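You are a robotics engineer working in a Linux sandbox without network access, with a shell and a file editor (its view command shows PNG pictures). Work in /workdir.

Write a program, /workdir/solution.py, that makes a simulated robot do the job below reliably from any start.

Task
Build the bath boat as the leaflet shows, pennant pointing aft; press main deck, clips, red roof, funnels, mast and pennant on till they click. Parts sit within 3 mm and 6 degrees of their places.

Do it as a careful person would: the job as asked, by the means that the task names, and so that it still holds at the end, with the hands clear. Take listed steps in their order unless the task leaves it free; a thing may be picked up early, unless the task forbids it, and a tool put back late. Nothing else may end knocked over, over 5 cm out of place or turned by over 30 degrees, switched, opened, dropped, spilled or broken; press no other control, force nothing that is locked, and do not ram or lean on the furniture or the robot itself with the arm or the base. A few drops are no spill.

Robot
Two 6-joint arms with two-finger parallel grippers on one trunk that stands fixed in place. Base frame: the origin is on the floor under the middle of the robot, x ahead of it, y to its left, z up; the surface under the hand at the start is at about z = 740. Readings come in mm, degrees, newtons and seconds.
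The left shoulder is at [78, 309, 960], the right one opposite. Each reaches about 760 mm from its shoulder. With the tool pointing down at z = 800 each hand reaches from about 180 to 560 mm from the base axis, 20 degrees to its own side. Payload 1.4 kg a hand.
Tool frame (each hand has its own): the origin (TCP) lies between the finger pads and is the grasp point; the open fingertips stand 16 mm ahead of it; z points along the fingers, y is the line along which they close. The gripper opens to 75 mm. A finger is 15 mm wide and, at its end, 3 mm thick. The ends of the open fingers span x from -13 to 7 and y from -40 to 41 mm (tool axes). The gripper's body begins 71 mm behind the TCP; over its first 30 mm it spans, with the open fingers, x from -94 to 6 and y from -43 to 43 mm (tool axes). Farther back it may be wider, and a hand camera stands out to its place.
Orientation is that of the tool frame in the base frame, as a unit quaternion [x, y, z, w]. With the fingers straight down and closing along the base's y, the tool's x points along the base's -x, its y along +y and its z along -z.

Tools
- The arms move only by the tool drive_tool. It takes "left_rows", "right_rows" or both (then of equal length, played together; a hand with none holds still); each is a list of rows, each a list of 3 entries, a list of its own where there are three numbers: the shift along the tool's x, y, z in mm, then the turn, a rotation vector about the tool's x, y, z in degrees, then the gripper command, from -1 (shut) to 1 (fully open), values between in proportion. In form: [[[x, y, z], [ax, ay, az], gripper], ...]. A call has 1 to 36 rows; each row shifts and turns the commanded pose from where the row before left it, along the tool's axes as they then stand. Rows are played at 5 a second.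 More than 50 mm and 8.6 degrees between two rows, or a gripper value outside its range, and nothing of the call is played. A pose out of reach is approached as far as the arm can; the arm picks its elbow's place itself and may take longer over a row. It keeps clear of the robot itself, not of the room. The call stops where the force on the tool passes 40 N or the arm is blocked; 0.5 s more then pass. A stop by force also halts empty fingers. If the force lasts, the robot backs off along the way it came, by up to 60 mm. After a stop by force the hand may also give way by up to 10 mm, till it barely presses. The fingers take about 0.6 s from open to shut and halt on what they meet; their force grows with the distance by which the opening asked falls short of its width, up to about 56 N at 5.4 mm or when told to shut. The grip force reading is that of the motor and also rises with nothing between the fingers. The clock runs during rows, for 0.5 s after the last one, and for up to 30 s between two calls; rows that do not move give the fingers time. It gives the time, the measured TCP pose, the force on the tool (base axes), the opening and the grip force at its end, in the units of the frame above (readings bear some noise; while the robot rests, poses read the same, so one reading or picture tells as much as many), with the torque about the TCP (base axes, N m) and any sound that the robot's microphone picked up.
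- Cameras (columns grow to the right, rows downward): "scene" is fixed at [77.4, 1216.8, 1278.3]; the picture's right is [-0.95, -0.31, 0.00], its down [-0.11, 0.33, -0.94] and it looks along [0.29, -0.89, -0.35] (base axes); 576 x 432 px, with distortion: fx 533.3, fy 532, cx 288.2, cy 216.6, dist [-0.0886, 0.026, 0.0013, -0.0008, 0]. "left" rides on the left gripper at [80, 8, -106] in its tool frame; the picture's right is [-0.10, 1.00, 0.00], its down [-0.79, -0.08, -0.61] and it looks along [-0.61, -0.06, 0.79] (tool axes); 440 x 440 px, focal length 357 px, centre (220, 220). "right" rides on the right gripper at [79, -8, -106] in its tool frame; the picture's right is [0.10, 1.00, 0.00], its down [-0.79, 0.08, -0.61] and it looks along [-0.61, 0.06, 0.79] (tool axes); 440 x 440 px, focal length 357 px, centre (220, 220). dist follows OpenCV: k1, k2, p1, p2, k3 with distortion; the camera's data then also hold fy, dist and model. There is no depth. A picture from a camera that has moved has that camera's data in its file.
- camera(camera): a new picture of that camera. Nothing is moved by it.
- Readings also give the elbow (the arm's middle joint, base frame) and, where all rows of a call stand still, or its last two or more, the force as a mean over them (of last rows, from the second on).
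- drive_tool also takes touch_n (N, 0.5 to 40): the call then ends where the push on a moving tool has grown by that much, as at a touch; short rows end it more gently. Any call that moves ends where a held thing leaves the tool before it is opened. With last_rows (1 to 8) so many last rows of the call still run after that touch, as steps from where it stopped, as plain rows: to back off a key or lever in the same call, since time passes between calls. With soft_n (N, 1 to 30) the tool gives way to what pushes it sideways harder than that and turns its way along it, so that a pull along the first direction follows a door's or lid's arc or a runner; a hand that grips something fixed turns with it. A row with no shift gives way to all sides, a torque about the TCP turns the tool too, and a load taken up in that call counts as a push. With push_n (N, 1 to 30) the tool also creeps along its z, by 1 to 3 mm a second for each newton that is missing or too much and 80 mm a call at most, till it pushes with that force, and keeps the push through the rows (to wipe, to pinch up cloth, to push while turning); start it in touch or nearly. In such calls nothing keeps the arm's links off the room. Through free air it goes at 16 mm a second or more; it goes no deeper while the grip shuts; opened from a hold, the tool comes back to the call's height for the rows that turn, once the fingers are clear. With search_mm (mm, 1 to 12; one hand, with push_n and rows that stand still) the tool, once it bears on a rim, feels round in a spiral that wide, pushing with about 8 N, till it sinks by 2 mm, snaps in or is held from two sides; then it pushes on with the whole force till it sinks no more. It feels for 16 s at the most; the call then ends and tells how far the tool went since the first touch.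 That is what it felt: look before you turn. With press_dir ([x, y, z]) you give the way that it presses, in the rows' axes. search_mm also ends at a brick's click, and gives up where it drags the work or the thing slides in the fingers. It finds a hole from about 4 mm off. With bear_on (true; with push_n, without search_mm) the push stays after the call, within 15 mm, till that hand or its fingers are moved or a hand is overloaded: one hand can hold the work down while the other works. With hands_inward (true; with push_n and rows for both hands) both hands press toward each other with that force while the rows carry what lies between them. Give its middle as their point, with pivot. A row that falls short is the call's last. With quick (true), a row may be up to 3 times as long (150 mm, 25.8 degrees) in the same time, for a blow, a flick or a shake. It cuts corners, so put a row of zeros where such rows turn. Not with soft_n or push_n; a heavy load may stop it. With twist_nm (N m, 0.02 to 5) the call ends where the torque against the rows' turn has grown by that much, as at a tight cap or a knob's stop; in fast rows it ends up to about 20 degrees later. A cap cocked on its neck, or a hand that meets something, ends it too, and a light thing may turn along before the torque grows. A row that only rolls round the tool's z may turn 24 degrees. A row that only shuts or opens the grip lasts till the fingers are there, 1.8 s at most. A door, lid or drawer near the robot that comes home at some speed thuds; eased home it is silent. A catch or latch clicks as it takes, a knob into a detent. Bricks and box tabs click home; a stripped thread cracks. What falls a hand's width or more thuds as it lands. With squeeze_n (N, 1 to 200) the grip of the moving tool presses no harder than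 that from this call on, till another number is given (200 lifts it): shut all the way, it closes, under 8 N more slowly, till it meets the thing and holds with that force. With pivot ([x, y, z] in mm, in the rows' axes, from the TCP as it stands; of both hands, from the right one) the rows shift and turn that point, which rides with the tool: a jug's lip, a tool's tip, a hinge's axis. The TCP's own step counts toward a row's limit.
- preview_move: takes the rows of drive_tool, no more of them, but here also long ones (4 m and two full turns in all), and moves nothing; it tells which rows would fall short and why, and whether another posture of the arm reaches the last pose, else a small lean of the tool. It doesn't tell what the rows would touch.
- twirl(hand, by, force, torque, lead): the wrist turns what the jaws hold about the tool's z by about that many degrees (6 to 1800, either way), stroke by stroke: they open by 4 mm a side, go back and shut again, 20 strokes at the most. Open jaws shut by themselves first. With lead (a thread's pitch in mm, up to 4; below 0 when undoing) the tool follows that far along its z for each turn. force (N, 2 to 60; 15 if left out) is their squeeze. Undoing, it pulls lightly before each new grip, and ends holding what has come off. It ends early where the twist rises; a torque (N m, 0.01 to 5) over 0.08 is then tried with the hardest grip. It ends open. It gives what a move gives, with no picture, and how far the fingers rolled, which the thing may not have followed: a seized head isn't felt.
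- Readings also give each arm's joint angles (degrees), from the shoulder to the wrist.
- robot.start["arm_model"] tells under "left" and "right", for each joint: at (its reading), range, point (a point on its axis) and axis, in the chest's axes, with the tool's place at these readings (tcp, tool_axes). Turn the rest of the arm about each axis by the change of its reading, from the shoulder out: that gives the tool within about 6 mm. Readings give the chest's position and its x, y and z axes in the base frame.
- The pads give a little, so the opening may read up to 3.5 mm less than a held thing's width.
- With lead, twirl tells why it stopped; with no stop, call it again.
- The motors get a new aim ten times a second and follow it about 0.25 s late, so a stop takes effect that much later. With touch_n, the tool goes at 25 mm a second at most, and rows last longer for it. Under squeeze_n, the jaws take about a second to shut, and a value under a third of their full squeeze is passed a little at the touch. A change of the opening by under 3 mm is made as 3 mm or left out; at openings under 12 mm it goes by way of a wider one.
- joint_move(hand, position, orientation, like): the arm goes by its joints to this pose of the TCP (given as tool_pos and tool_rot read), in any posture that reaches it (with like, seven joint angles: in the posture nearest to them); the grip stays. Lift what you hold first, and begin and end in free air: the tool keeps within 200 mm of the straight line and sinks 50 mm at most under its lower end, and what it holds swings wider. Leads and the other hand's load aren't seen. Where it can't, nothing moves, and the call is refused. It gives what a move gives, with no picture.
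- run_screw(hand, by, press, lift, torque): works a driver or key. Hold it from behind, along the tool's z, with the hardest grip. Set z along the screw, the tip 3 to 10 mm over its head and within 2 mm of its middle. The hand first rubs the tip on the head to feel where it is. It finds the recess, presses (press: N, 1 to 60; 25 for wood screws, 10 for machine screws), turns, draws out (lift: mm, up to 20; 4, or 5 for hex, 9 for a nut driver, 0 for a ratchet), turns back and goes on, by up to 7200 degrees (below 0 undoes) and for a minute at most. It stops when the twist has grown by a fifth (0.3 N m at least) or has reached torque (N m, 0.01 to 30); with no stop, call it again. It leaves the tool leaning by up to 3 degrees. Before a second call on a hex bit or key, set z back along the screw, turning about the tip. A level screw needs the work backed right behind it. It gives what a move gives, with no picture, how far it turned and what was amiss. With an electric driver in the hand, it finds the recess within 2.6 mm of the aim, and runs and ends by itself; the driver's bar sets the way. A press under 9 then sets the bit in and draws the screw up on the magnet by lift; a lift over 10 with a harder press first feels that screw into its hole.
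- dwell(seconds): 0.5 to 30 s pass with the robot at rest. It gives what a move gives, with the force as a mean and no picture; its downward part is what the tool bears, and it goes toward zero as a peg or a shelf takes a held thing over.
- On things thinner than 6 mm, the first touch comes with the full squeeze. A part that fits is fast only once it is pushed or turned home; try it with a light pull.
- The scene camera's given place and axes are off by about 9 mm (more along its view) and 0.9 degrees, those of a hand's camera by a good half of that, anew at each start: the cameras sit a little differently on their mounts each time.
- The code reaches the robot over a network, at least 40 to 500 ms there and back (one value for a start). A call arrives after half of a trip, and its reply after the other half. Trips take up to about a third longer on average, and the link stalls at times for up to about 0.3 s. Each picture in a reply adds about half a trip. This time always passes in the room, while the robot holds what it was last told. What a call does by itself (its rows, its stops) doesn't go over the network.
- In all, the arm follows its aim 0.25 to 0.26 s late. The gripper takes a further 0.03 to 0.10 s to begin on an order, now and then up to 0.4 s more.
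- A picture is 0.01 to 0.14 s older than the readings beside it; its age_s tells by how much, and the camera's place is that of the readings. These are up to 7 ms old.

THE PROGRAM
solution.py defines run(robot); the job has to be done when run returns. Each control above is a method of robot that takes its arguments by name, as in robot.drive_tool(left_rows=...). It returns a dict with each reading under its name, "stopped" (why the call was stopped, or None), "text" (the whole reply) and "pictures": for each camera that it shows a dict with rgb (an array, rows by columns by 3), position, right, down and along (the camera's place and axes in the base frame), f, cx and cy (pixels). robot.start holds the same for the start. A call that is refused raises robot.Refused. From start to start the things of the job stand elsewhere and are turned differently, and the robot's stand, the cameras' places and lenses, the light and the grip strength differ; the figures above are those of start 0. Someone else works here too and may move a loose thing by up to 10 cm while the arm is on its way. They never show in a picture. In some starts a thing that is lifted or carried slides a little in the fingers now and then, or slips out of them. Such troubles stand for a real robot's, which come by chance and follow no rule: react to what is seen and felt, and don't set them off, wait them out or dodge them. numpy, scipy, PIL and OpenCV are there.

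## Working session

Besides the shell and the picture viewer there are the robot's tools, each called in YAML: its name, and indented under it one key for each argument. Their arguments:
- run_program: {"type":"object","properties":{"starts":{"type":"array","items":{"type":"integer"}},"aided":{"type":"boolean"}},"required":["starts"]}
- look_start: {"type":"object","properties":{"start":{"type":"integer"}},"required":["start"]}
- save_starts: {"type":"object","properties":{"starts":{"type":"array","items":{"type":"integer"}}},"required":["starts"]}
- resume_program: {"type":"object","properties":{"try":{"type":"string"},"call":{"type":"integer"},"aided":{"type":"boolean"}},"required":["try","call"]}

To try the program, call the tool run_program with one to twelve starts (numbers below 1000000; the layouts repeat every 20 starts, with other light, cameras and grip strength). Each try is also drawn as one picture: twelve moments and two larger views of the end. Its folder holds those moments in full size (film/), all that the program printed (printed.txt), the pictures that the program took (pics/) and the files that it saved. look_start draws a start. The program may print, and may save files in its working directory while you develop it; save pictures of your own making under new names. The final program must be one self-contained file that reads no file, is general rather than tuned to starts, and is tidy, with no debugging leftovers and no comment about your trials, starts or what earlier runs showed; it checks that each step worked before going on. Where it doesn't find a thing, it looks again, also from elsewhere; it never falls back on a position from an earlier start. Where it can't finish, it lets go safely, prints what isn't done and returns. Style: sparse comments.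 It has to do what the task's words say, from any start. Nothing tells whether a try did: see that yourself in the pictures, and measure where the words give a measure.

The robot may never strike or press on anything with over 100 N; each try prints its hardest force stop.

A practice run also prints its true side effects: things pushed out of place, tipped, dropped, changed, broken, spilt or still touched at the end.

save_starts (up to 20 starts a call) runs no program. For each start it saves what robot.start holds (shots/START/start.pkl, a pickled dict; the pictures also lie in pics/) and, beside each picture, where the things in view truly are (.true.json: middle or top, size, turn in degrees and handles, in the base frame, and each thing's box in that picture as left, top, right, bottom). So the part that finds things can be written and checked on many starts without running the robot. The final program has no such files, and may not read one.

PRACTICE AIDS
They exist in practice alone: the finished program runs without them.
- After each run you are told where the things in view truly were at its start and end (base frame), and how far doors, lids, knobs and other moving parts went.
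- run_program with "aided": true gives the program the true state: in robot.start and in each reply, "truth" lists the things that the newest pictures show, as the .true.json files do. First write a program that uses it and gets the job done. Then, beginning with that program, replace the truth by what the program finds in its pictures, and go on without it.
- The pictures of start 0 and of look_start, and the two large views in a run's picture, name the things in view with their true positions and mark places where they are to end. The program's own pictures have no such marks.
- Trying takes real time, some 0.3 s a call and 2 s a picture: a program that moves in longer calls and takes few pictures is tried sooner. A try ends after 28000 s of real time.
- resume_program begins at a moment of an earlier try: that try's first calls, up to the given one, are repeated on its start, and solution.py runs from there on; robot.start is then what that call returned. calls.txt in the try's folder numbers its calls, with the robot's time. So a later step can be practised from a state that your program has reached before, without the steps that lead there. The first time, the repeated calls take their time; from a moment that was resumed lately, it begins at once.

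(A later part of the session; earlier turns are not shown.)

```bash
cd /workdir; cat src/job.py | sed -n 1,420p
```

```text
from plan import *

OPEN, SHUT = 1.0, -1.0
BERTH = at(355, 45, TABLE, -90)
SPRING = 0.11  # mm per newton by which an arm yields unseen by its readings
SURVEY = {'right': [(450, -330), (600, -330), (600, -190), (450, -190)],
          'left': [(450, 430), (600, 420), (600, 290), (450, 290), (520, 80)]}
FARTHER = [(380, -80), (560, -60), (680, -250), (520, -450), (330, -420), (300, -230),
           (620, 120), (680, 350), (540, 540), (340, 500), (310, 300), (380, 120),
           (240, 50), (240, 200), (240, -100), (260, 420), (260, -420)]


class Mishap(Exception):
    pass


def grip_for(opening):
    return float(np.clip(opening / 37.5 - 1, SHUT, OPEN))


def camera_pose(picture):
    axes = np.c_[picture['right'], picture['down'], picture['along']]
    return pose(Rotation.from_matrix(axes).as_matrix(), picture['position'])


def gap_between(A, B):
    """Distance of two poses, with a degree counted as two millimetres."""
    return norm(untwist(inv(A) @ B) * [1, 1, 1, 2, 2, 2])


class Arms:
    """Moving the hands and looking with them."""

    def __init__(self, robot):
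        self.robot, self.world = robot, World()
        self.hands = list(self.world.hands.values())
        self.grips = {hand: OPEN for hand in self.hands}
        self.aims, self.clicked, self.steadying, self.grasp = {}, False, None, None
        self.note(robot.start)
        for hand in self.hands:
            hand.mount = hand.given_mount = inv(hand.read) @ camera_pose(robot.start['pictures'][hand.side])

    def note(self, reply):
        self.reply = reply
        for hand in self.hands:
            R = Rotation.from_quat(reply[hand.side + '_tool_rot']).as_matrix()
            self.world.note(hand, pose(R, reply[hand.side + '_tool_pos']))
            hand.opening = reply[hand.side + '_opening']

    def load(self, hand):
        return next((thing for thing in self.world.things if thing.parent is hand), None)

    def other(self, hand):
        return self.hands[hand is self.hands[0]]

    def call(self, control, **arguments):
        try:
            reply = getattr(self.robot, control)(**arguments)
        except self.robot.Refused as refusal:
            raise Mishap(f'refused: {refusal}')
        heard = reply.get('heard', '')
        if 'snap' in heard or 'pop' in heard:
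            self.clicked = heard.rfind('snap') > heard.rfind('pop')
        return reply

    def play(self, hand, aims, grip=None, step=40, rest=0, touching=False):
        """Move through aims in straight lines, then stand still for some rows.

        In free air a move starts from the reading; after a touch it starts from where the arm was aimed."""
        grip = self.grips[hand] = self.grips[hand] if grip is None else grip
        rows, here = [], self.aims.pop(hand, hand.read)
        for aim in aims:
            move = untwist(inv(here) @ aim)
            n = int(max(norm(move[:3]) / step, norm(move[3:]) / 8)) + 1
            shift = move[:3] / n
            for _ in range(n):
                rows.append([shift.tolist(), (move[3:] / n).tolist(), grip])
                shift = shift @ twist(move / n)[:3, :3]
            here = aim
        calm = 4 * (not touching and gap_between(hand.read, here) > 5 and sways(hand.side, here))
        rows += [[[0, 0, 0], [0, 0, 0], grip]] * max(rest, calm, not rows)
        for k in range(0, len(rows), 36):
            self.note(self.call('drive_tool', **{hand.side + '_rows': rows[k:k + 36]}))
            if self.load(hand) and hand.opening < 0.45 * self.grasp.reading - 0.5:
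                self.lose(self.load(hand), 'slipped out of the fingers')
            if self.reply['stopped']:
                return False
        if touching:
            self.aims[hand] = here
        return True

    def drive(self, hand, path=(), *arguments, **options):
        return self.play(hand, [hand.reading_for(T) for T in path], *arguments, **options)

    def lose(self, thing, why):
        self.world.put(thing, TABLE_TOP, at(*thing.pose[:2, 3], TRAY, yaw_of(thing.pose)), LOOSE)
        thing.trust, thing.placed, thing.fallen, thing.laid_up = 0.0, False, True, np.zeros(3)
        raise Mishap(f'the {thing.kind} {why}')

    def push(self, hand):
        return self.reply.get(hand.side + '_mean force', self.reply[hand.side + '_contact_force'])[2]

    def settle(self, hand, target, point=FINGERTIP, tolerance=0.6):
        """Put right the last millimetres of a move; a hand that meets something on the way backs off."""
        for _ in range(5):
            miss = apply(target, point) - apply(hand.pose, point)
            if self.push(hand) > 8:
                break
            if norm(untwist(inv(hand.pose) @ target)[3:]) > 1.0:
                self.drive(hand, [target])
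            elif norm(miss * [1, 1, 0.4]) > tolerance:
                self.drive(hand, [pose(p=0.7 * miss) @ hand.pose])
            else:
                break
        if self.push(hand) > 8 or gap_between(hand.pose, target) > 8:
            self.drive(hand, [raised(hand.pose, 30)], step=10)
            raise Mishap(f'the {hand.side} hand is held up')

    def unsteady(self):
        hand, self.steadying = self.steadying, None
        if hand:
            self.drive(hand, [raised(hand.pose, 45)], step=12)

    def travel(self, hand, goal):
        if hand is self.steadying:
            self.unsteady()
        load = self.load(hand)
        for _ in range(3):
            path = route(self.world, hand, goal, load)
            if not load and self.grips[hand] < OPEN and path[0][2, 3] > hand.pose[2, 3] + 20:
                self.drive(hand, path[:2])
                path = route(self.world, hand, goal)
            self.drive(hand, path, None if load else OPEN, 35 if load else 45)
            if gap_between(hand.pose, goal) < 15:
                return
            self.drive(hand, rest=4)
        raise Mishap(f'the {hand.side} arm does not get to its goal')

    def hover(self, hand, T):
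        """Go to where the hand is above a pose, and above all that stands round it."""
        self.travel(hand, above(hand, raised(T, 35), ceiling(self.world, [T]), self.load(hand)))

    def park(self, hand):
        spot = np.array([300, 1.25 * BASES[hand.side][1], 930])
        if norm(hand.pose[:3, 3] - spot) > 25:
            self.travel(hand, pose(facing(0, 5), spot))

    def picture(self, hand):
        picture = self.call('camera', camera=hand.side)['pictures'][hand.side]
        self.world.note(hand, camera_pose(picture) @ inv(hand.given_mount))
        return picture['rgb']

    def look(self, hand, suspects=()):
        """Update the world from a picture; one that lacks expected things is taken again."""
        for _ in range(2):
            view = View(self.world, hand, self.picture(hand))
            view.follow_all(suspects)
            if not any(thing.trust and thing.parent is TABLE_TOP for thing in view.missed):
                break
        view.rate()
        view.search()
        return view

    def calibrate(self, hand):
        self.drive(hand, sweep(hand.side, hand.pose, pose(facing(0, -10), (300, BASES[hand.side][1], 900))))
        shots = []
        for grip in (SHUT, 0.0, OPEN):
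            self.drive(hand, grip=grip, rest=1)
            shots.append((Picture(self.picture(hand)), hand.opening))
        hand.mount = find_mount(hand.given_mount, shots)

    def peer(self, hand, spot, distance=270, turn=0, suspects=()):
        """A view of a spot, if the hand is free and can get one."""
        T = None if self.load(hand) else viewpoint(self.world, hand, np.r_[spot, TRAY][:3], distance, turn)
        if T is None:
            return ()
        self.park(self.other(hand))
        with suppress(Mishap):
            self.travel(hand, T)
        return self.look(hand, suspects)

    def nearest(self, spot):
        return min(self.hands, key=lambda hand: (bool(self.load(hand)), norm(BASES[hand.side][:2] - spot[:2])))

    def find(self, thing):
        """Look for a lost thing round the place where it was last, then over the whole table."""
        x, y = thing.centre[:2]
        near = [(x + dx, y + dy) for dx, dy in ((0, 0), (0, 80), (0, -80), (80, 0), (-80, 0))]
        rest = sorted(SURVEY['left'] + SURVEY['right'] + FARTHER, key=lambda spot: np.hypot(spot[0] - x, spot[1] - y))
        for k, spot in enumerate(near + near[:1] + rest):
            if thing.trust and (not thing.fallen or self.examine(thing)):
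                return
            thing.fallen |= k == len(near) and thing is not self.world.hull
            self.peer(self.nearest(spot), spot)
        raise Mishap(f'the {thing.kind} is not to be seen')

    def examine(self, thing):
        """Settle how a fallen part lies, and whether it is there at all, by pictures from three sides."""
        hand, last, spot, views = self.nearest(thing.centre), thing.pose, thing.centre, []
        for looker, turn in (self.other(hand), 0), *product([hand], (50, -50, 0, 25, -25)):
            self.world.put(thing, TABLE_TOP, last, PERCHED)
            thing.trust = 1.0
            view = len(views) < 3 and self.peer(looker, spot, 210, turn)
            if view:
                view.hand = copy(looker)
                views.append(view)
        evidence, T = verdict(views, thing, spot)
        if evidence < 0.25:
            thing.parent, thing.trust = None, 0.0
            return False
        self.world.put(thing, TABLE_TOP, T, (3, 3, 2, 3, 3, 3))
        thing.fallen, thing.trust = False, 1.0
        return True

    def watch(self, hand, thing, tolerance=18):
        """Look, and make sure that a thing is still where it was."""
        before = thing.pose
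        view = self.look(hand, [thing] * (thing is not self.world.hull))
        if thing not in view and thing.parent is TABLE_TOP:
            thing.trust = 0.0
        if thing not in view or gap_between(before, thing.pose) > tolerance:
            raise Mishap(f'the {thing.kind} is not where it was')
        return view


class Builder(Arms):
    """The steps of the job."""

    def __init__(self, robot):
        super().__init__(robot)
        self.named, self.tried, self.troubles = {'hull': self.world.hull}, [], 0

    def place_for(self, step):
        return self.named[step.base].pose @ at(*step.place)

    def grip(self, thing, grasp):
        hand = grasp.hand

        def tool(lift):
            T = thing.pose @ grasp.hold
            return pose(p=lift * unit(UP - T[:3, 1] * T[2, 1])) @ T

        self.park(self.other(hand))
        self.hover(hand, tool(0))
        if not grasp.stopover:
            self.watch(hand, thing)
        if grasp.stopover or hand.pose[2, 3] > tool(65)[2, 3]:
            self.drive(hand, [tool(45)], grip_for(grasp.opening), step=25)
            self.watch(hand, thing, 10)
        self.drive(hand, [tool(25)], grip_for(grasp.opening), step=20, rest=1)
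        self.drive(hand, [tool(0)], step=12)
        self.look(hand, [thing] * (thing is not self.world.hull))
        if thing.trust and gap_between(hand.pose, tool(0)) < 12:
            self.settle(hand, tool(0), tolerance=1.0)
            self.drive(hand, grip=SHUT, rest=4)
        if not -4.5 < hand.opening - grasp.width < 2:
            self.let_go(hand, grasp)
            raise Mishap(f'the fingers missed the {thing.kind}')
        grasp.reading = hand.opening

    def let_go(self, hand, grasp):
        self.drive(hand, grip=grip_for(grasp.opening), rest=3, touching=True)
        self.drive(hand, [raised(hand.pose, 45)], step=15)

    def choose(self, thing, *plans, pressing=False):
        """The best grasp of the first plan that has one."""
        for grasps in plans:
            grasp = cheapest(self.world, thing, grasps, self.tried, pressing)
            if grasp:
                self.tried.append(grasp)
                return grasp
        self.peer(self.nearest(thing.centre), thing.centre, 210, 20 * (-1) ** self.troubles, [thing])
        raise Mishap(f'there is no way to grip the {thing.kind}')

    def berth(self):
        """Draw the hull to where both hands can work on it, unless it is there."""
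        world, hull = self.world, self.world.hull
        self.find(hull)
        off = untwist(inv(BERTH) @ hull.pose)
        if norm(off[:2] / [45, 28]) < 1 and abs(off[5]) < 10:
            return
        self.unsteady()
        grasp = self.choose(hull, grasps_to(BERTH, [h for h in self.hands if not self.load(h)], hull, GRIPS['hull']))
        hand = grasp.hand
        self.grip(hull, grasp)
        held = inv(hull.pose) @ hand.pose
        self.drive(hand, [raised(T @ held, 1) for T in (hull.pose, BERTH)], step=15, rest=1)
        T = hand.pose @ inv(held)
        world.put(hull, TABLE_TOP, at(*T[:2, 3], TABLE, yaw_of(T)), (5, 5, 0.3, 0.2, 0.2, 3))
        self.let_go(hand, grasp)
        self.hover(hand, hull.pose @ held)
        self.watch(hand, hull)
        if gap_between(BERTH, hull.pose) > 25:
            raise Mishap('the hull is not at its berth')

    def bear_on(self, hand, thing, point, R, depth):
        """Bring the shut fingertips down on a point of the boat: the pose at which they touch."""
        def tool(lift):
            return raised(pose(R, apply(thing.pose, point) - R @ FINGER_END), lift)

        self.hover(hand, tool(0))
        self.watch(hand, self.world.hull)
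        self.drive(hand, [tool(10)], SHUT, step=15, rest=2)
        self.watch(hand, self.world.hull)
        self.settle(hand, tool(5), tolerance=0.9)
        self.drive(hand, [tool(-depth)], step=4, rest=2, touching=True)
        return tool(0)

    def steady(self, hand):
        """Hold the bow down, so that pressing on the stern's forks does not tip the boat."""
        if hand is not self.steadying:
            self.bear_on(hand, self.named['deck'], (65, 0, 4.3), facing(0, 5), 8)
            self.steadying = hand

    def make_room(self, hand, step):
        (self.steady if step.kind == 'clip' else self.park)(self.other(hand))

    def take(self, thing, grasp):
        world, hand = self.world, grasp.hand
        self.grip(thing, grasp)
        if thing.kind == 'wheel' and not thing.handled:
            world.stands = apply(at(*thing.pose[:3, 3], yaw_of(thing.pose)), CRADLE.skin)
        local, point = inv(hand.pose) @ thing.pose, apply(grasp.hold, FINGERTIP)
        R = Rotation.align_vectors([[0, 1, 0]], [local[:3, :3] @ grasp.hold[:3, 1]])[0].as_matrix() @ local[:3, :3]
        world.put(thing, hand, hand.pose @ pose(R, apply(local, point) * [1, 0, 1] - R @ point),
                  (0.5, 0.3, 0.5, 0.8, 1.0, 0.8), hand.pose @ at(*FINGERTIP))
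        self.grasp, thing.placed, thing.handled = grasp, False, True
        self.drive(hand, [raised(hand.pose, 30)], step=12)
        self.look(hand)

    def way_to_fetch(self, thing, step):
        """A grasp that serves to fit a part; where it lies badly for that, one that serves to lay it down better."""
        if thing.kind == 'wheel':
            thing.local = max((thing.local @ pose(rot('y', a)) for a in range(0, 360, 60)), key=lambda T: T[2, 2])
        goal, spots, grips = self.place_for(step), free_spots(self.world, thing), GRIPS[thing.kind]
        spins = (0,) if step.kind in SYMMETRY or 'sailor' in step.kind else (0, 30, -30, 60, -60)
        if tilt_of(thing.pose) > 45:
            plans = [grasps_to_turn(spots, self.hands, thing)]
        else:
            plans = [grasps_to(goal, self.hands, thing, grips, spins, step.clicks)]
            plans += [grasps_to(at(*spot, yaw_of(goal)) @ at(z=-thing.shape.V[:, 2].min()), self.hands, thing, grips,
                                (0, 60, -60)) for spot in spots if self.troubles and norm(spot - thing.centre) > 50]
        grasp = self.choose(thing, *plans, pressing=step.clicks)
        grasp.stopover = norm((grasp.goal - goal)[:3, 3]) > 1
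        return grasp

    def fetch(self, thing, step):
        thing.fallen |= thing.handled and thing.parent is TABLE_TOP and self.troubles % 2
        for _ in range(6):
            if not isinstance(thing.parent, Hand):
                self.find(thing)
                self.take(thing, self.way_to_fetch(thing, step))
            if not self.grasp.stopover:
                return
            self.set_down(thing)
        raise Mishap(f'the {thing.kind} keeps lying badly')

    def set_down(self, thing):
        hand, shape = thing.parent, thing.shape
        places = [shape.laid(rot('z', yaw), spot) for spot in free_spots(self.world, thing) for yaw in (-90, 90, -45, -135)]
        place = self.grasp.goal if self.grasp.stopover else max(
            places, key=lambda T: min(margin(hand, T @ inv(thing.local)), 20))
        self.park(self.other(hand))
        self.hover(hand, place @ inv(thing.local))
        self.look(hand)
        self.drive(hand, [raised(place, 18) @ inv(thing.local)], step=15)
        self.look(hand)
        for lift in range(12, -12, -3):
            if self.push(hand) < 7:
                self.drive(hand, [raised(place, lift) @ inv(thing.local)], step=3, rest=2, touching=True)
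        self.world.put(thing, TABLE_TOP, place, FALLEN)
        thing.fallen, thing.trust, thing.laid_up = True, 1.0, place[:3, 2]
        self.let_go(hand, self.grasp)

    def insert(self, thing, step):
        """Feel for the seat with light touches, press the part home if it clicks, and let go of it."""
        world, hand, spin = self.world, thing.parent, at(yaw=self.grasp.spin)

        def tool(lift):
            return raised(self.place_for(step) @ spin, lift) @ inv(thing.local)

        def height():
            return thing.pose[2, 3] - self.place_for(step)[2, 3]

        def check():
            if thing not in self.watch(hand, world.hull) or margin(hand, tool(0)) < 2:
                self.set_down(thing)
                raise Mishap(f'the {step.name} is not held as it should be')

        def lean_on(seated):
            self.drive(hand, [raised(seated, -3)], step=4, rest=2, touching=True)
            self.look(hand)
            return seated

        def centre():
            """Slide a clip along its slot to the middle, where it can click."""
            for tries_left in (2, 1, 0):
                self.settle(hand, tool(2.6), thing.local[:3, 3], 0.7)
                seated = lean_on(raised(hand.pose, -height()))
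                if self.clicked or not tries_left or -0.6 < (inv(self.place_for(step)) @ thing.pose)[1, 3] < 1.3:
                    return seated
                self.drive(hand, [raised(seated, 4)], step=3, rest=1)

        self.make_room(hand, step)
        self.hover(hand, tool(step.depth))
        check()
        if height() > step.depth + 40:
            self.drive(hand, [tool(step.depth + 20)], step=20)
            check()
        # The wheel has end play, so a clip goes down outboard of it.
        aside = pose(p=world.hull.pose[:3, 1] * 2.5 * np.sign(step.place[1]) * (step.kind == 'clip'))
        probe, lags = max(step.depth - 6, -3), []
        self.drive(hand, [aside @ tool(step.depth + 4.5)], step=10)
        self.clicked = False
        for _ in range(14):
            check()
            shift = aside @ pose(p=next_try(thing.pose[:3, 3] - (hand.pose @ hand.mount)[:3, 3], lags))
            self.settle(hand, shift @ tool(step.depth + 2.2), thing.local[:3, 3], 0.5)
            seated, idle = raised(hand.pose, -height()), self.push(hand)
            self.drive(hand, [raised(seated, probe)], step=3, rest=2, touching=True)
```

```bash
cd /workdir; cat src/job.py | sed -n 420,560p; cat src/plan.py
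```

```text
            self.drive(hand, [raised(seated, probe)], step=3, rest=2, touching=True)
            lags.append(step.depth - height() - SPRING * (self.push(hand) - idle))
            if self.clicked or lags[-1] > 3:
                seated = centre() if step.kind == 'clip' and not self.clicked else lean_on(seated)
                if self.clicked or height() < min(step.depth - 2, 4.5 if step.clicks else 2.5):
                    break
            self.drive(hand, [shift @ tool(step.depth + 7)], step=5)
        else:
            self.set_down(thing)
            raise Mishap(f'the {step.name} does not go in')
        if step.clicks:
            self.press(hand, seated, self.place_for(step)[:3, 3], 6.5 if step.kind in SHOULDERED else 3.2)
        self.play(hand, [raised(hand.read, SPRING * self.push(hand) - 0.7)], step=5, rest=1, touching=True)
        world.put(thing, self.named[step.base], self.place_for(step) @ spin, (0.7, 0.7, 1, 0.7, 0.7, 1))
        thing.placed = True
        world.doubt(world.hull, (1.5, 1.5, 0, 0, 0, 1))
        self.let_go(hand, self.grasp)
        self.hover(hand, seated)

    def press(self, hand, seated, point, slide):
        """Push harder and harder till it clicks or slides, aiming so that the soft wrist keeps its place."""
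        def tip():
            return apply(hand.read, FINGERTIP) + SPRING * self.push(hand) * UP

        read, first, sideways = hand.reading_for(seated), tip(), np.zeros(3)
        point = apply(read @ inv(seated), point)
        for force in range(10, 54, 4):
            if self.clicked or self.push(hand) > 33 or tip()[2] < first[2] - slide:
                break
            sideways = np.clip(sideways + [0.22, 0.22, 0] * (first - tip()), -2, 2)
            aims = [straining(hand.side, read, point, force, share, sideways) for share in (0.7, 0.35, 0)]
            aim = next((T for T in aims if posture(hand.side, T)[2] > 1), aims[-1])
            if not self.play(hand, [aim], step=4, rest=2, touching=True):
                break

    def tamp(self, thing, step):
        """Press on the top of a part that slid in the fingers before it clicked."""
        top = thing.shape.V[:, 2].max()
        spots = [(np.array([x, y / 2, top]), 0, AROUND) for (x, y, _), _, _ in GRIPS[thing.kind][:3]]
        hands = [self.grasp.hand] if step.kind == 'clip' else self.hands
        way = cheapest(self.world, thing, grasps_to(thing.pose, hands, thing, spots, pressing=True), pressing=True)
        if way is None:
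            raise Mishap(f'there is no way to press on the {step.name}')
        hand = way.hand
        self.make_room(hand, step)
        T = self.bear_on(hand, thing, apply(way.hold, FINGER_END), (thing.pose @ way.hold)[:3, :3], 3)
        self.press(hand, T, apply(T, FINGER_END), 4)
        self.drive(hand, [raised(T, 3), raised(T, 40)], step=8)
        self.world.doubt(thing, (0.5, 0.5, 1, 0.7, 0.7, 1))
        self.world.doubt(self.world.hull, (1.5, 1.5, 0, 0, 0, 1))
        self.hover(hand, T)
        return hand

    def sits(self, thing, step, slack=1.0):
        T = inv(self.place_for(step)) @ thing.pose
        turn = wrap(yaw_of(T), SYMMETRY.get(step.kind, 1))
        tilt = np.degrees(abs(T[2, 1])) if step.kind == 'wheel' else tilt_of(T)
        return max(norm(apply(T, thing.shape.centre) - thing.shape.centre) / 2.8, np.hypot(turn, tilt) / 5) < slack

    def inspect(self, thing, step, hand, slack=1.0):
        """Whether a part sits at its place; where the first picture leaves doubt, it is seen from other sides."""
        sightings = thing in self.look(hand, [thing])
        for looker, turn in (hand, 0), (self.other(hand), 0), (hand, 35), (self.other(hand), -35):
            if sightings > 2 or sightings and self.sits(thing, step, slack):
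                break
            sightings += thing in self.peer(looker, thing.centre, 200, turn, [thing])
        if not sightings:
            self.lose(thing, 'is not on the boat')
        return self.sits(thing, step, slack)

    def fit_part(self, step):
        self.berth()
        spare = [thing for thing in self.world.things if thing.kind == step.kind and thing not in self.named.values()]
        thing = max(spare, key=lambda thing: (isinstance(thing.parent, (Hand, Thing)), thing.trust))
        self.fetch(thing, step)
        hand = thing.parent
        self.insert(thing, step)
        if step.clicks and not self.clicked and self.inspect(thing, step, hand, 2):
            hand = self.tamp(thing, step)
        if step.clicks and self.clicked:
            self.look(hand)
        elif not self.inspect(thing, step, hand, 1 if self.troubles < 2 else 1.4) or step.clicks:
            raise Mishap(f'the {step.name} is not home')
        self.named[step.name] = thing

    def persist(self, action, *arguments):
        self.tried = []
        for self.troubles in range(7):
            try:
                action(*arguments)
                return True
            except (Mishap, np.linalg.LinAlgError) as mishap:
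                print('Trouble:', mishap)
                self.unsteady()
        return False

    def survey(self):
        for side, spots in SURVEY.items():
            for spot in spots:
                self.peer(self.world.hands[side], spot)

    def clear_hands(self):
        for hand in self.hands:
            if self.load(hand):
                self.set_down(self.load(hand))
            self.park(hand)

    def review(self):
        """Look the boat over; a loose part that has left its place counts as not fitted."""
        loose = [step for step in STEPS if step.kind in LOOSE_ON_TOP and step.name in self.named]
        views = [self.peer(hand, self.world.hull.centre + 30 * UP, 240) for hand in self.hands]
        for step in loose:
            thing = self.named.pop(step.name)
            seen = any(thing in view for view in views)
            if seen and self.sits(thing, step) or self.inspect(thing, step, self.nearest(thing.centre)):
                self.named[step.name] = thing

    def assemble(self):
        for _ in range(3):
            if not all(step.name in self.named or self.persist(self.fit_part, step) for step in STEPS):
                break
            self.persist(self.review)
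            if len(self.named) > len(STEPS):
                break
        self.persist(self.clear_hands)
        undone = [step.name for step in STEPS if step.name not in self.named]
        print('Not fitted: ' + ', '.join(undone) if undone else 'The boat is built.')

    def build(self):
        for hand in self.hands:
            self.persist(self.calibrate, hand)
        self.persist(self.survey)
        self.assemble()


def run(robot):
    Builder(robot).build()
from world import *


PALM = np.array([[-94, -65, -200], [10, 65, -54]])
LENS = np.array([[-22, -22, -28], [22, 22, 4]])
SPARE_ROOM = ((490, 120), (490, 50), (490, -20), (540, 50), (300, 390), (300, -300))


def raised(T, by):
    return pose(p=(0, 0, by)) @ T


def facing(heading, pitch):
    return rot('z', heading) @ rot('y', -pitch) @ DOWN


def box_gap(points, low, high):
    return np.maximum(np.subtract(low, points), np.subtract(points, high)).max(1)


def lowest(hand, T, opening=75, load=None):
    """Height of the lowest point of the gripper at pose T, and of its load."""
    corners = np.array([[5.1, 3, 16], [-2.7, 3, 16], [8, 4, 13], [-98, 24, -48], [10, 24, -54]]) + [0, opening / 2, 0]
    lens = apply(hand.mount, list(product(*LENS.T)))
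    carried = [apply(load.local, load.shape.V)] if load else []
    return apply(T, np.vstack([corners, corners * [1, -1, 1], lens, *carried]))[:, 2].min()


def clearance(hand, T, points, opening, closed, floor):
    """Least distance to the points and to the floor, as the fingers at pose T close from one opening to another.

    What is far from the fingertips is known less well and counts as nearer."""
    bottom = lowest(hand, T, opening)
    p = apply(inv(T), points[(points[:, 2] > bottom - 30) & (np.abs(points - T[:3, 3]).max(1) < 180)])
    x, y, z = p[:, 0], np.abs(p[:, 1]), p[:, 2]
    far, outer = np.interp(z, FINGER[:, 0], FINGER[:, 2]), np.interp(z, FINGER[:, 0], FINGER[:, 4])
    slant = np.interp(z, (-46, -30), (0.4, 0.74))
    fingers = np.max([z - 16, x - 8.5, (far - x) * slant, closed / 2 - y, (y - opening / 2 - outer) * 0.95], 0)
    gaps = np.min([fingers, box_gap(p, *PALM), box_gap(apply(inv(hand.mount), p), *LENS)], 0)
    return np.min(gaps - np.clip(0.07 * (norm(p - FINGERTIP) - 40), 0, 4), initial=bottom - floor)


def floor_under(shape, T):
    return np.clip(apply(T, shape.V)[:, 2].min(), TABLE, TRAY)


def ceiling(world, way):
    """A height above all that stands near a way or might have been pushed onto it."""
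    tops, spots = [TRAY + (50 if all(thing.trust for thing in world.things) else 90)], np.array(way)[:, :2, 3]
    for thing in world.known():
        if not isinstance(thing.parent, Hand) and norm(spots - thing.centre[:2]).min() < 170 + thing.shape.radius:
            tops.append(apply(thing.pose, thing.shape.V)[:, 2].max())
    return max(tops) + 12


def margin(hand, T):
    return posture(hand.side, hand.reading_for(T))[2]


def bearing(side, point):
    x, y = np.subtract(point[:2], BASES[side][:2])
    return np.degrees(np.arctan2(y, x))


def sweep(side, start, end):
    """Poses from one to the other, on an arc about the arm's base and without a turn past the wrist's stop."""
    base = BASES[side]

    def polar(T):
        x, y, z = T[:3, 3] - base
        heading = bearing(side, T[:3, 3])
        R = rot('z', -heading) @ T[:3, :3] @ DOWN
        lean = Rotation.from_matrix(R @ rot('z', -yaw_of(R))).as_rotvec(degrees=True)
        return np.r_[np.hypot(x, y), z, heading, yaw_of(R), lean]

    def cartesian(q):
        R = Rotation.from_rotvec(q[4:], degrees=True).as_matrix() @ rot('z', q[3]) @ DOWN
        return at(*base, q[2]) @ pose(R, (q[0], 0, q[1]))

    a, b = polar(start), polar(end)
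    n = int(max(norm(start[:3, 3] - end[:3, 3]) / 30, norm((b - a)[3:]) / 12)) + 1
    return [cartesian(a + (b - a) * k / n) for k in range(1, n + 1)]


def above(hand, T, height, load=None):
    """The pose, raised till hand and load are above a height and leaned about the fingertips as the arm needs."""
    tip, best = apply(T, FINGERTIP), (-np.inf, T)
    heading = rot('z', bearing(hand.side, tip))
    for lean in (0, 4, -4, 8, -8, 14, -14, 20, 28, 36, 45):
        R = heading @ rot('y', -lean) @ heading.T
        leaned = pose(R, tip - R @ tip) @ T
        leaned = raised(leaned, max(height - lowest(hand, leaned, hand.opening if load else 75, load), 0))
        best = max(best, (margin(hand, leaned), leaned), key=lambda option: option[0])
        if best[0] > 4:
            break
    return best[1]


def route(world, hand, goal, load=None):
    """Straight up, over everything, and down to the goal."""
    way = [hand.pose, *sweep(hand.side, hand.pose, goal)]
    height = ceiling(world, way)
    path = [above(hand, T, height, load) for T in way]
    climb = [above(hand, raised(hand.pose, 30), TABLE, load)] if path[0][2, 3] > hand.pose[2, 3] + 40 else []
    return [*climb, *path, goal] if path[-1][2, 3] > goal[2, 3] + 3 else [*climb, *path[:-1], goal]


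def viewpoint(world, hand, spot, distance, turn=0):
    """A pose from which a spot shows just below the fingers, or None."""
    for farther, pitch in product((0, 30, 60, 90), range(10, 50, 5)):
        R = facing(bearing(hand.side, spot) + turn, pitch)
        T = pose(R, spot - R @ apply(hand.mount, (distance + farther) * unit(np.array([0, -0.32, 1]))))
        if margin(hand, T) > 10 and lowest(hand, T) > ceiling(world, [T]):
            return T
    return None


def next_try(sight, lags):
    """Where to feel for a seat next.

    A picture is least sure along the line of sight. A part that stopped lower than its seat's rim is
    taken to be that much nearer on this line; the tries spiral round the place that follows from it."""
    if not lags:
        return np.zeros(3)
    along, k = unit(sight * [1, 1, 0]), len(lags) - 1
    middle = np.clip(np.median(lags) * norm(sight[:2]) / abs(sight[2]), -2.5, 2.5) * (0.6 if k else 1)
    u, v, _ = np.sqrt(k) * rot('z', 137.5 * k + 42.5)[0]
    return (middle + 0.85 * u) * along + 0.5 * v * np.cross(UP, along)


def free_spots(world, thing):
    """The places on the bare table where a part would have the most room, the best first."""
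    points = world.obstacles([thing])[::5, :2]
    spots = [np.array([x, y, TABLE]) for x, y in SPARE_ROOM]
    rooms = [min(norm(points - spot[:2]).min() - thing.shape.radius, 45) for spot in spots]
    return [spot for spot, room in zip(spots, rooms) if room > max(rooms) - 15]


class Grasp:
    """A hand's hold on a part, and the pose to which it can carry it."""

    def __init__(self, hand, hold, width, goal, cost, spin=0):
        self.hand, self.hold, self.width, self.goal, self.cost, self.spin = hand, hold, width, goal, cost, spin
        self.opening, self.reading, self.stopover = min(width + 14, 75) if width else 0, 0.0, False

    def resembles(self, other):
        return self.hand is other.hand and norm(untwist(inv(self.hold) @ other.hold)) < 12


def cheapest(world, thing, grasps, failed=(), pressing=False):
    """The best of the grasps that has room both where the thing is and where it is to go."""
    others = world.obstacles([thing]), world.obstacles([t for t in world.known() if t.rests_on(thing)])
    best = None
    for grasp in sorted(grasps, key=lambda grasp: grasp.cost):
        if best and grasp.cost > best.cost:
            break
        hand, places = grasp.hand, (thing.pose, grasp.goal)
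        if any(margin(hand, raised(T @ grasp.hold, by)) < 5 for T in places for by in (0, 45)):
            continue
        if pressing and margin(hand, straining(hand.side, grasp.goal @ grasp.hold, grasp.goal[:3, 3], 30)) < 2:
            grasp.cost += 3
        gap = min(clearance(hand, raised(T @ grasp.hold, by), points, grasp.opening, grasp.width - 3,
                            floor_under(thing.shape, T)) + 5 * (by > 0)
                  for T, points in zip(places, others) for by in (0, 20))
        grasp.cost += 0.6 * max(6 - gap, 0) + 2 * sum(map(grasp.resembles, failed))
        if gap > 0.5 and (best is None or grasp.cost < best.cost):
            best = grasp
    return best


def grasps_to(goal, hands, thing, grips, spins=(0,), pressing=False):
    """Ways within reach to hold an upright thing and bring it to a goal, which may be turned by one of the spins."""
    for rank, (point, width, headings) in enumerate(grips):
        for heading, pitch, hand in product(headings, range(-5, 50, 5), hands):
            R = facing(heading, pitch)
            hold = pose(R, point - R @ (FINGERTIP if width else FINGER_END))
            room = posture(hand.side, thing.pose @ hold)[2]
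            for spin in spins if room > 0 else ():
                T = goal @ at(yaw=spin) @ hold
                least = min(room, posture(hand.side, T)[2])
                if least > 0:
                    cost = min(rank, 1) + 3 * (rank > 2) + abs(pitch - 8) / 15 + 75 / (least + 4)
                    cost += 5 * bool(spin) + abs(spin) / 60 + 6 * (headings is AROUND and thing.kind in SYMMETRY)
                    cost += pressing * 4 * np.abs(give(hand.side, T, goal[:3, 3])[3:]).sum()
                    yield Grasp(hand, hold, width, goal @ at(yaw=spin), cost, spin)


def turns_left(kind, down):
    """How many quarter turns between the fingers bring a part from this side onto its foot."""
    side = np.abs(down).argmax()
    if side == 2:
        return 2 * (down[2] > 0)
    return 1 if any(axis == 1 - side for *_, axis in TURNING_GRIPS.get(kind, ())) else 2


def turning_holds(thing):
    """Holds from above on a tumbled part, with width and cost; the closing line should be one worth turning about."""
    kind, down = thing.kind, -thing.pose[2, :3]
    for point, width, axis in TURNING_GRIPS.get(kind, ()):
        frame = (rot('z', 90), np.eye(3), rot('x', 90))[axis]
        futile = min(turns_left(kind, sign * np.cross(frame[:, 1], down)) for sign in (1, -1)) >= turns_left(kind, down)
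        for heading, pitch, depth in product(ACROSS, range(0, 360, 5), (4, 1)):
            R = frame @ facing(heading, pitch)
            if abs(down[axis]) < 0.5 and R[:, 2] @ down > 0.55:
                yield pose(R, point - R @ (FINGERTIP - depth * UP)), width, 10 * futile - depth / 3


def grasps_to_turn(spots, hands, thing):
    """Ways to turn a tumbled part about the line along which the fingers close, and let it down on the table.

    One that lies too awkwardly for this is first laid down unturned, with that line toward the arm."""
    shape, down, floor = thing.shape, -thing.pose[2, :3], floor_under(thing.shape, thing.pose)
    body = apply(thing.pose, shape.skin[::3])
    for (hold, width, awkward), hand in product(turning_holds(thing), hands):
        T = thing.pose @ hold
        room = posture(hand.side, T)[2]
        if room < 5 or clearance(hand, T, body, width + 14, width + 3, floor) < 0.5:
            continue
        for pitch in range(-55, 80, 5):
            downs = [hold[:3, :3] @ -facing(0, pitch + error)[2] for error in (0, -5, 5)]
            sides = [shape.falls_on(d) for d in downs]
            left, fall = max(turns_left(thing.kind, side) for side in sides), np.degrees(norm(sides[0] - downs[0]))
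            gains = fall < 35 and left < turns_left(thing.kind, down)
            elsewhere = [spot for spot in spots if norm(spot - thing.centre) > 60 and norm(downs[0] - down) < 0.05]
            cost = 20 * left + fall / 3 + awkward + 3 * abs(T[2, 0] - 0.2) + abs(pitch) / 30
            for spot, turn in product(spots if gains else elsewhere, (90, -90, 70, -70)):
                goal = shape.laid(facing(bearing(hand.side, spot) + turn, pitch) @ hold[:3, :3].T, spot)
                least = min(room, posture(hand.side, goal @ hold)[2])
                if least > 5 and lowest(hand, goal @ hold, width + 14) > TABLE + 1:
                    yield Grasp(hand, hold, width, goal, cost + 2 * (abs(turn) < 90) + 75 / (least + 4))
```

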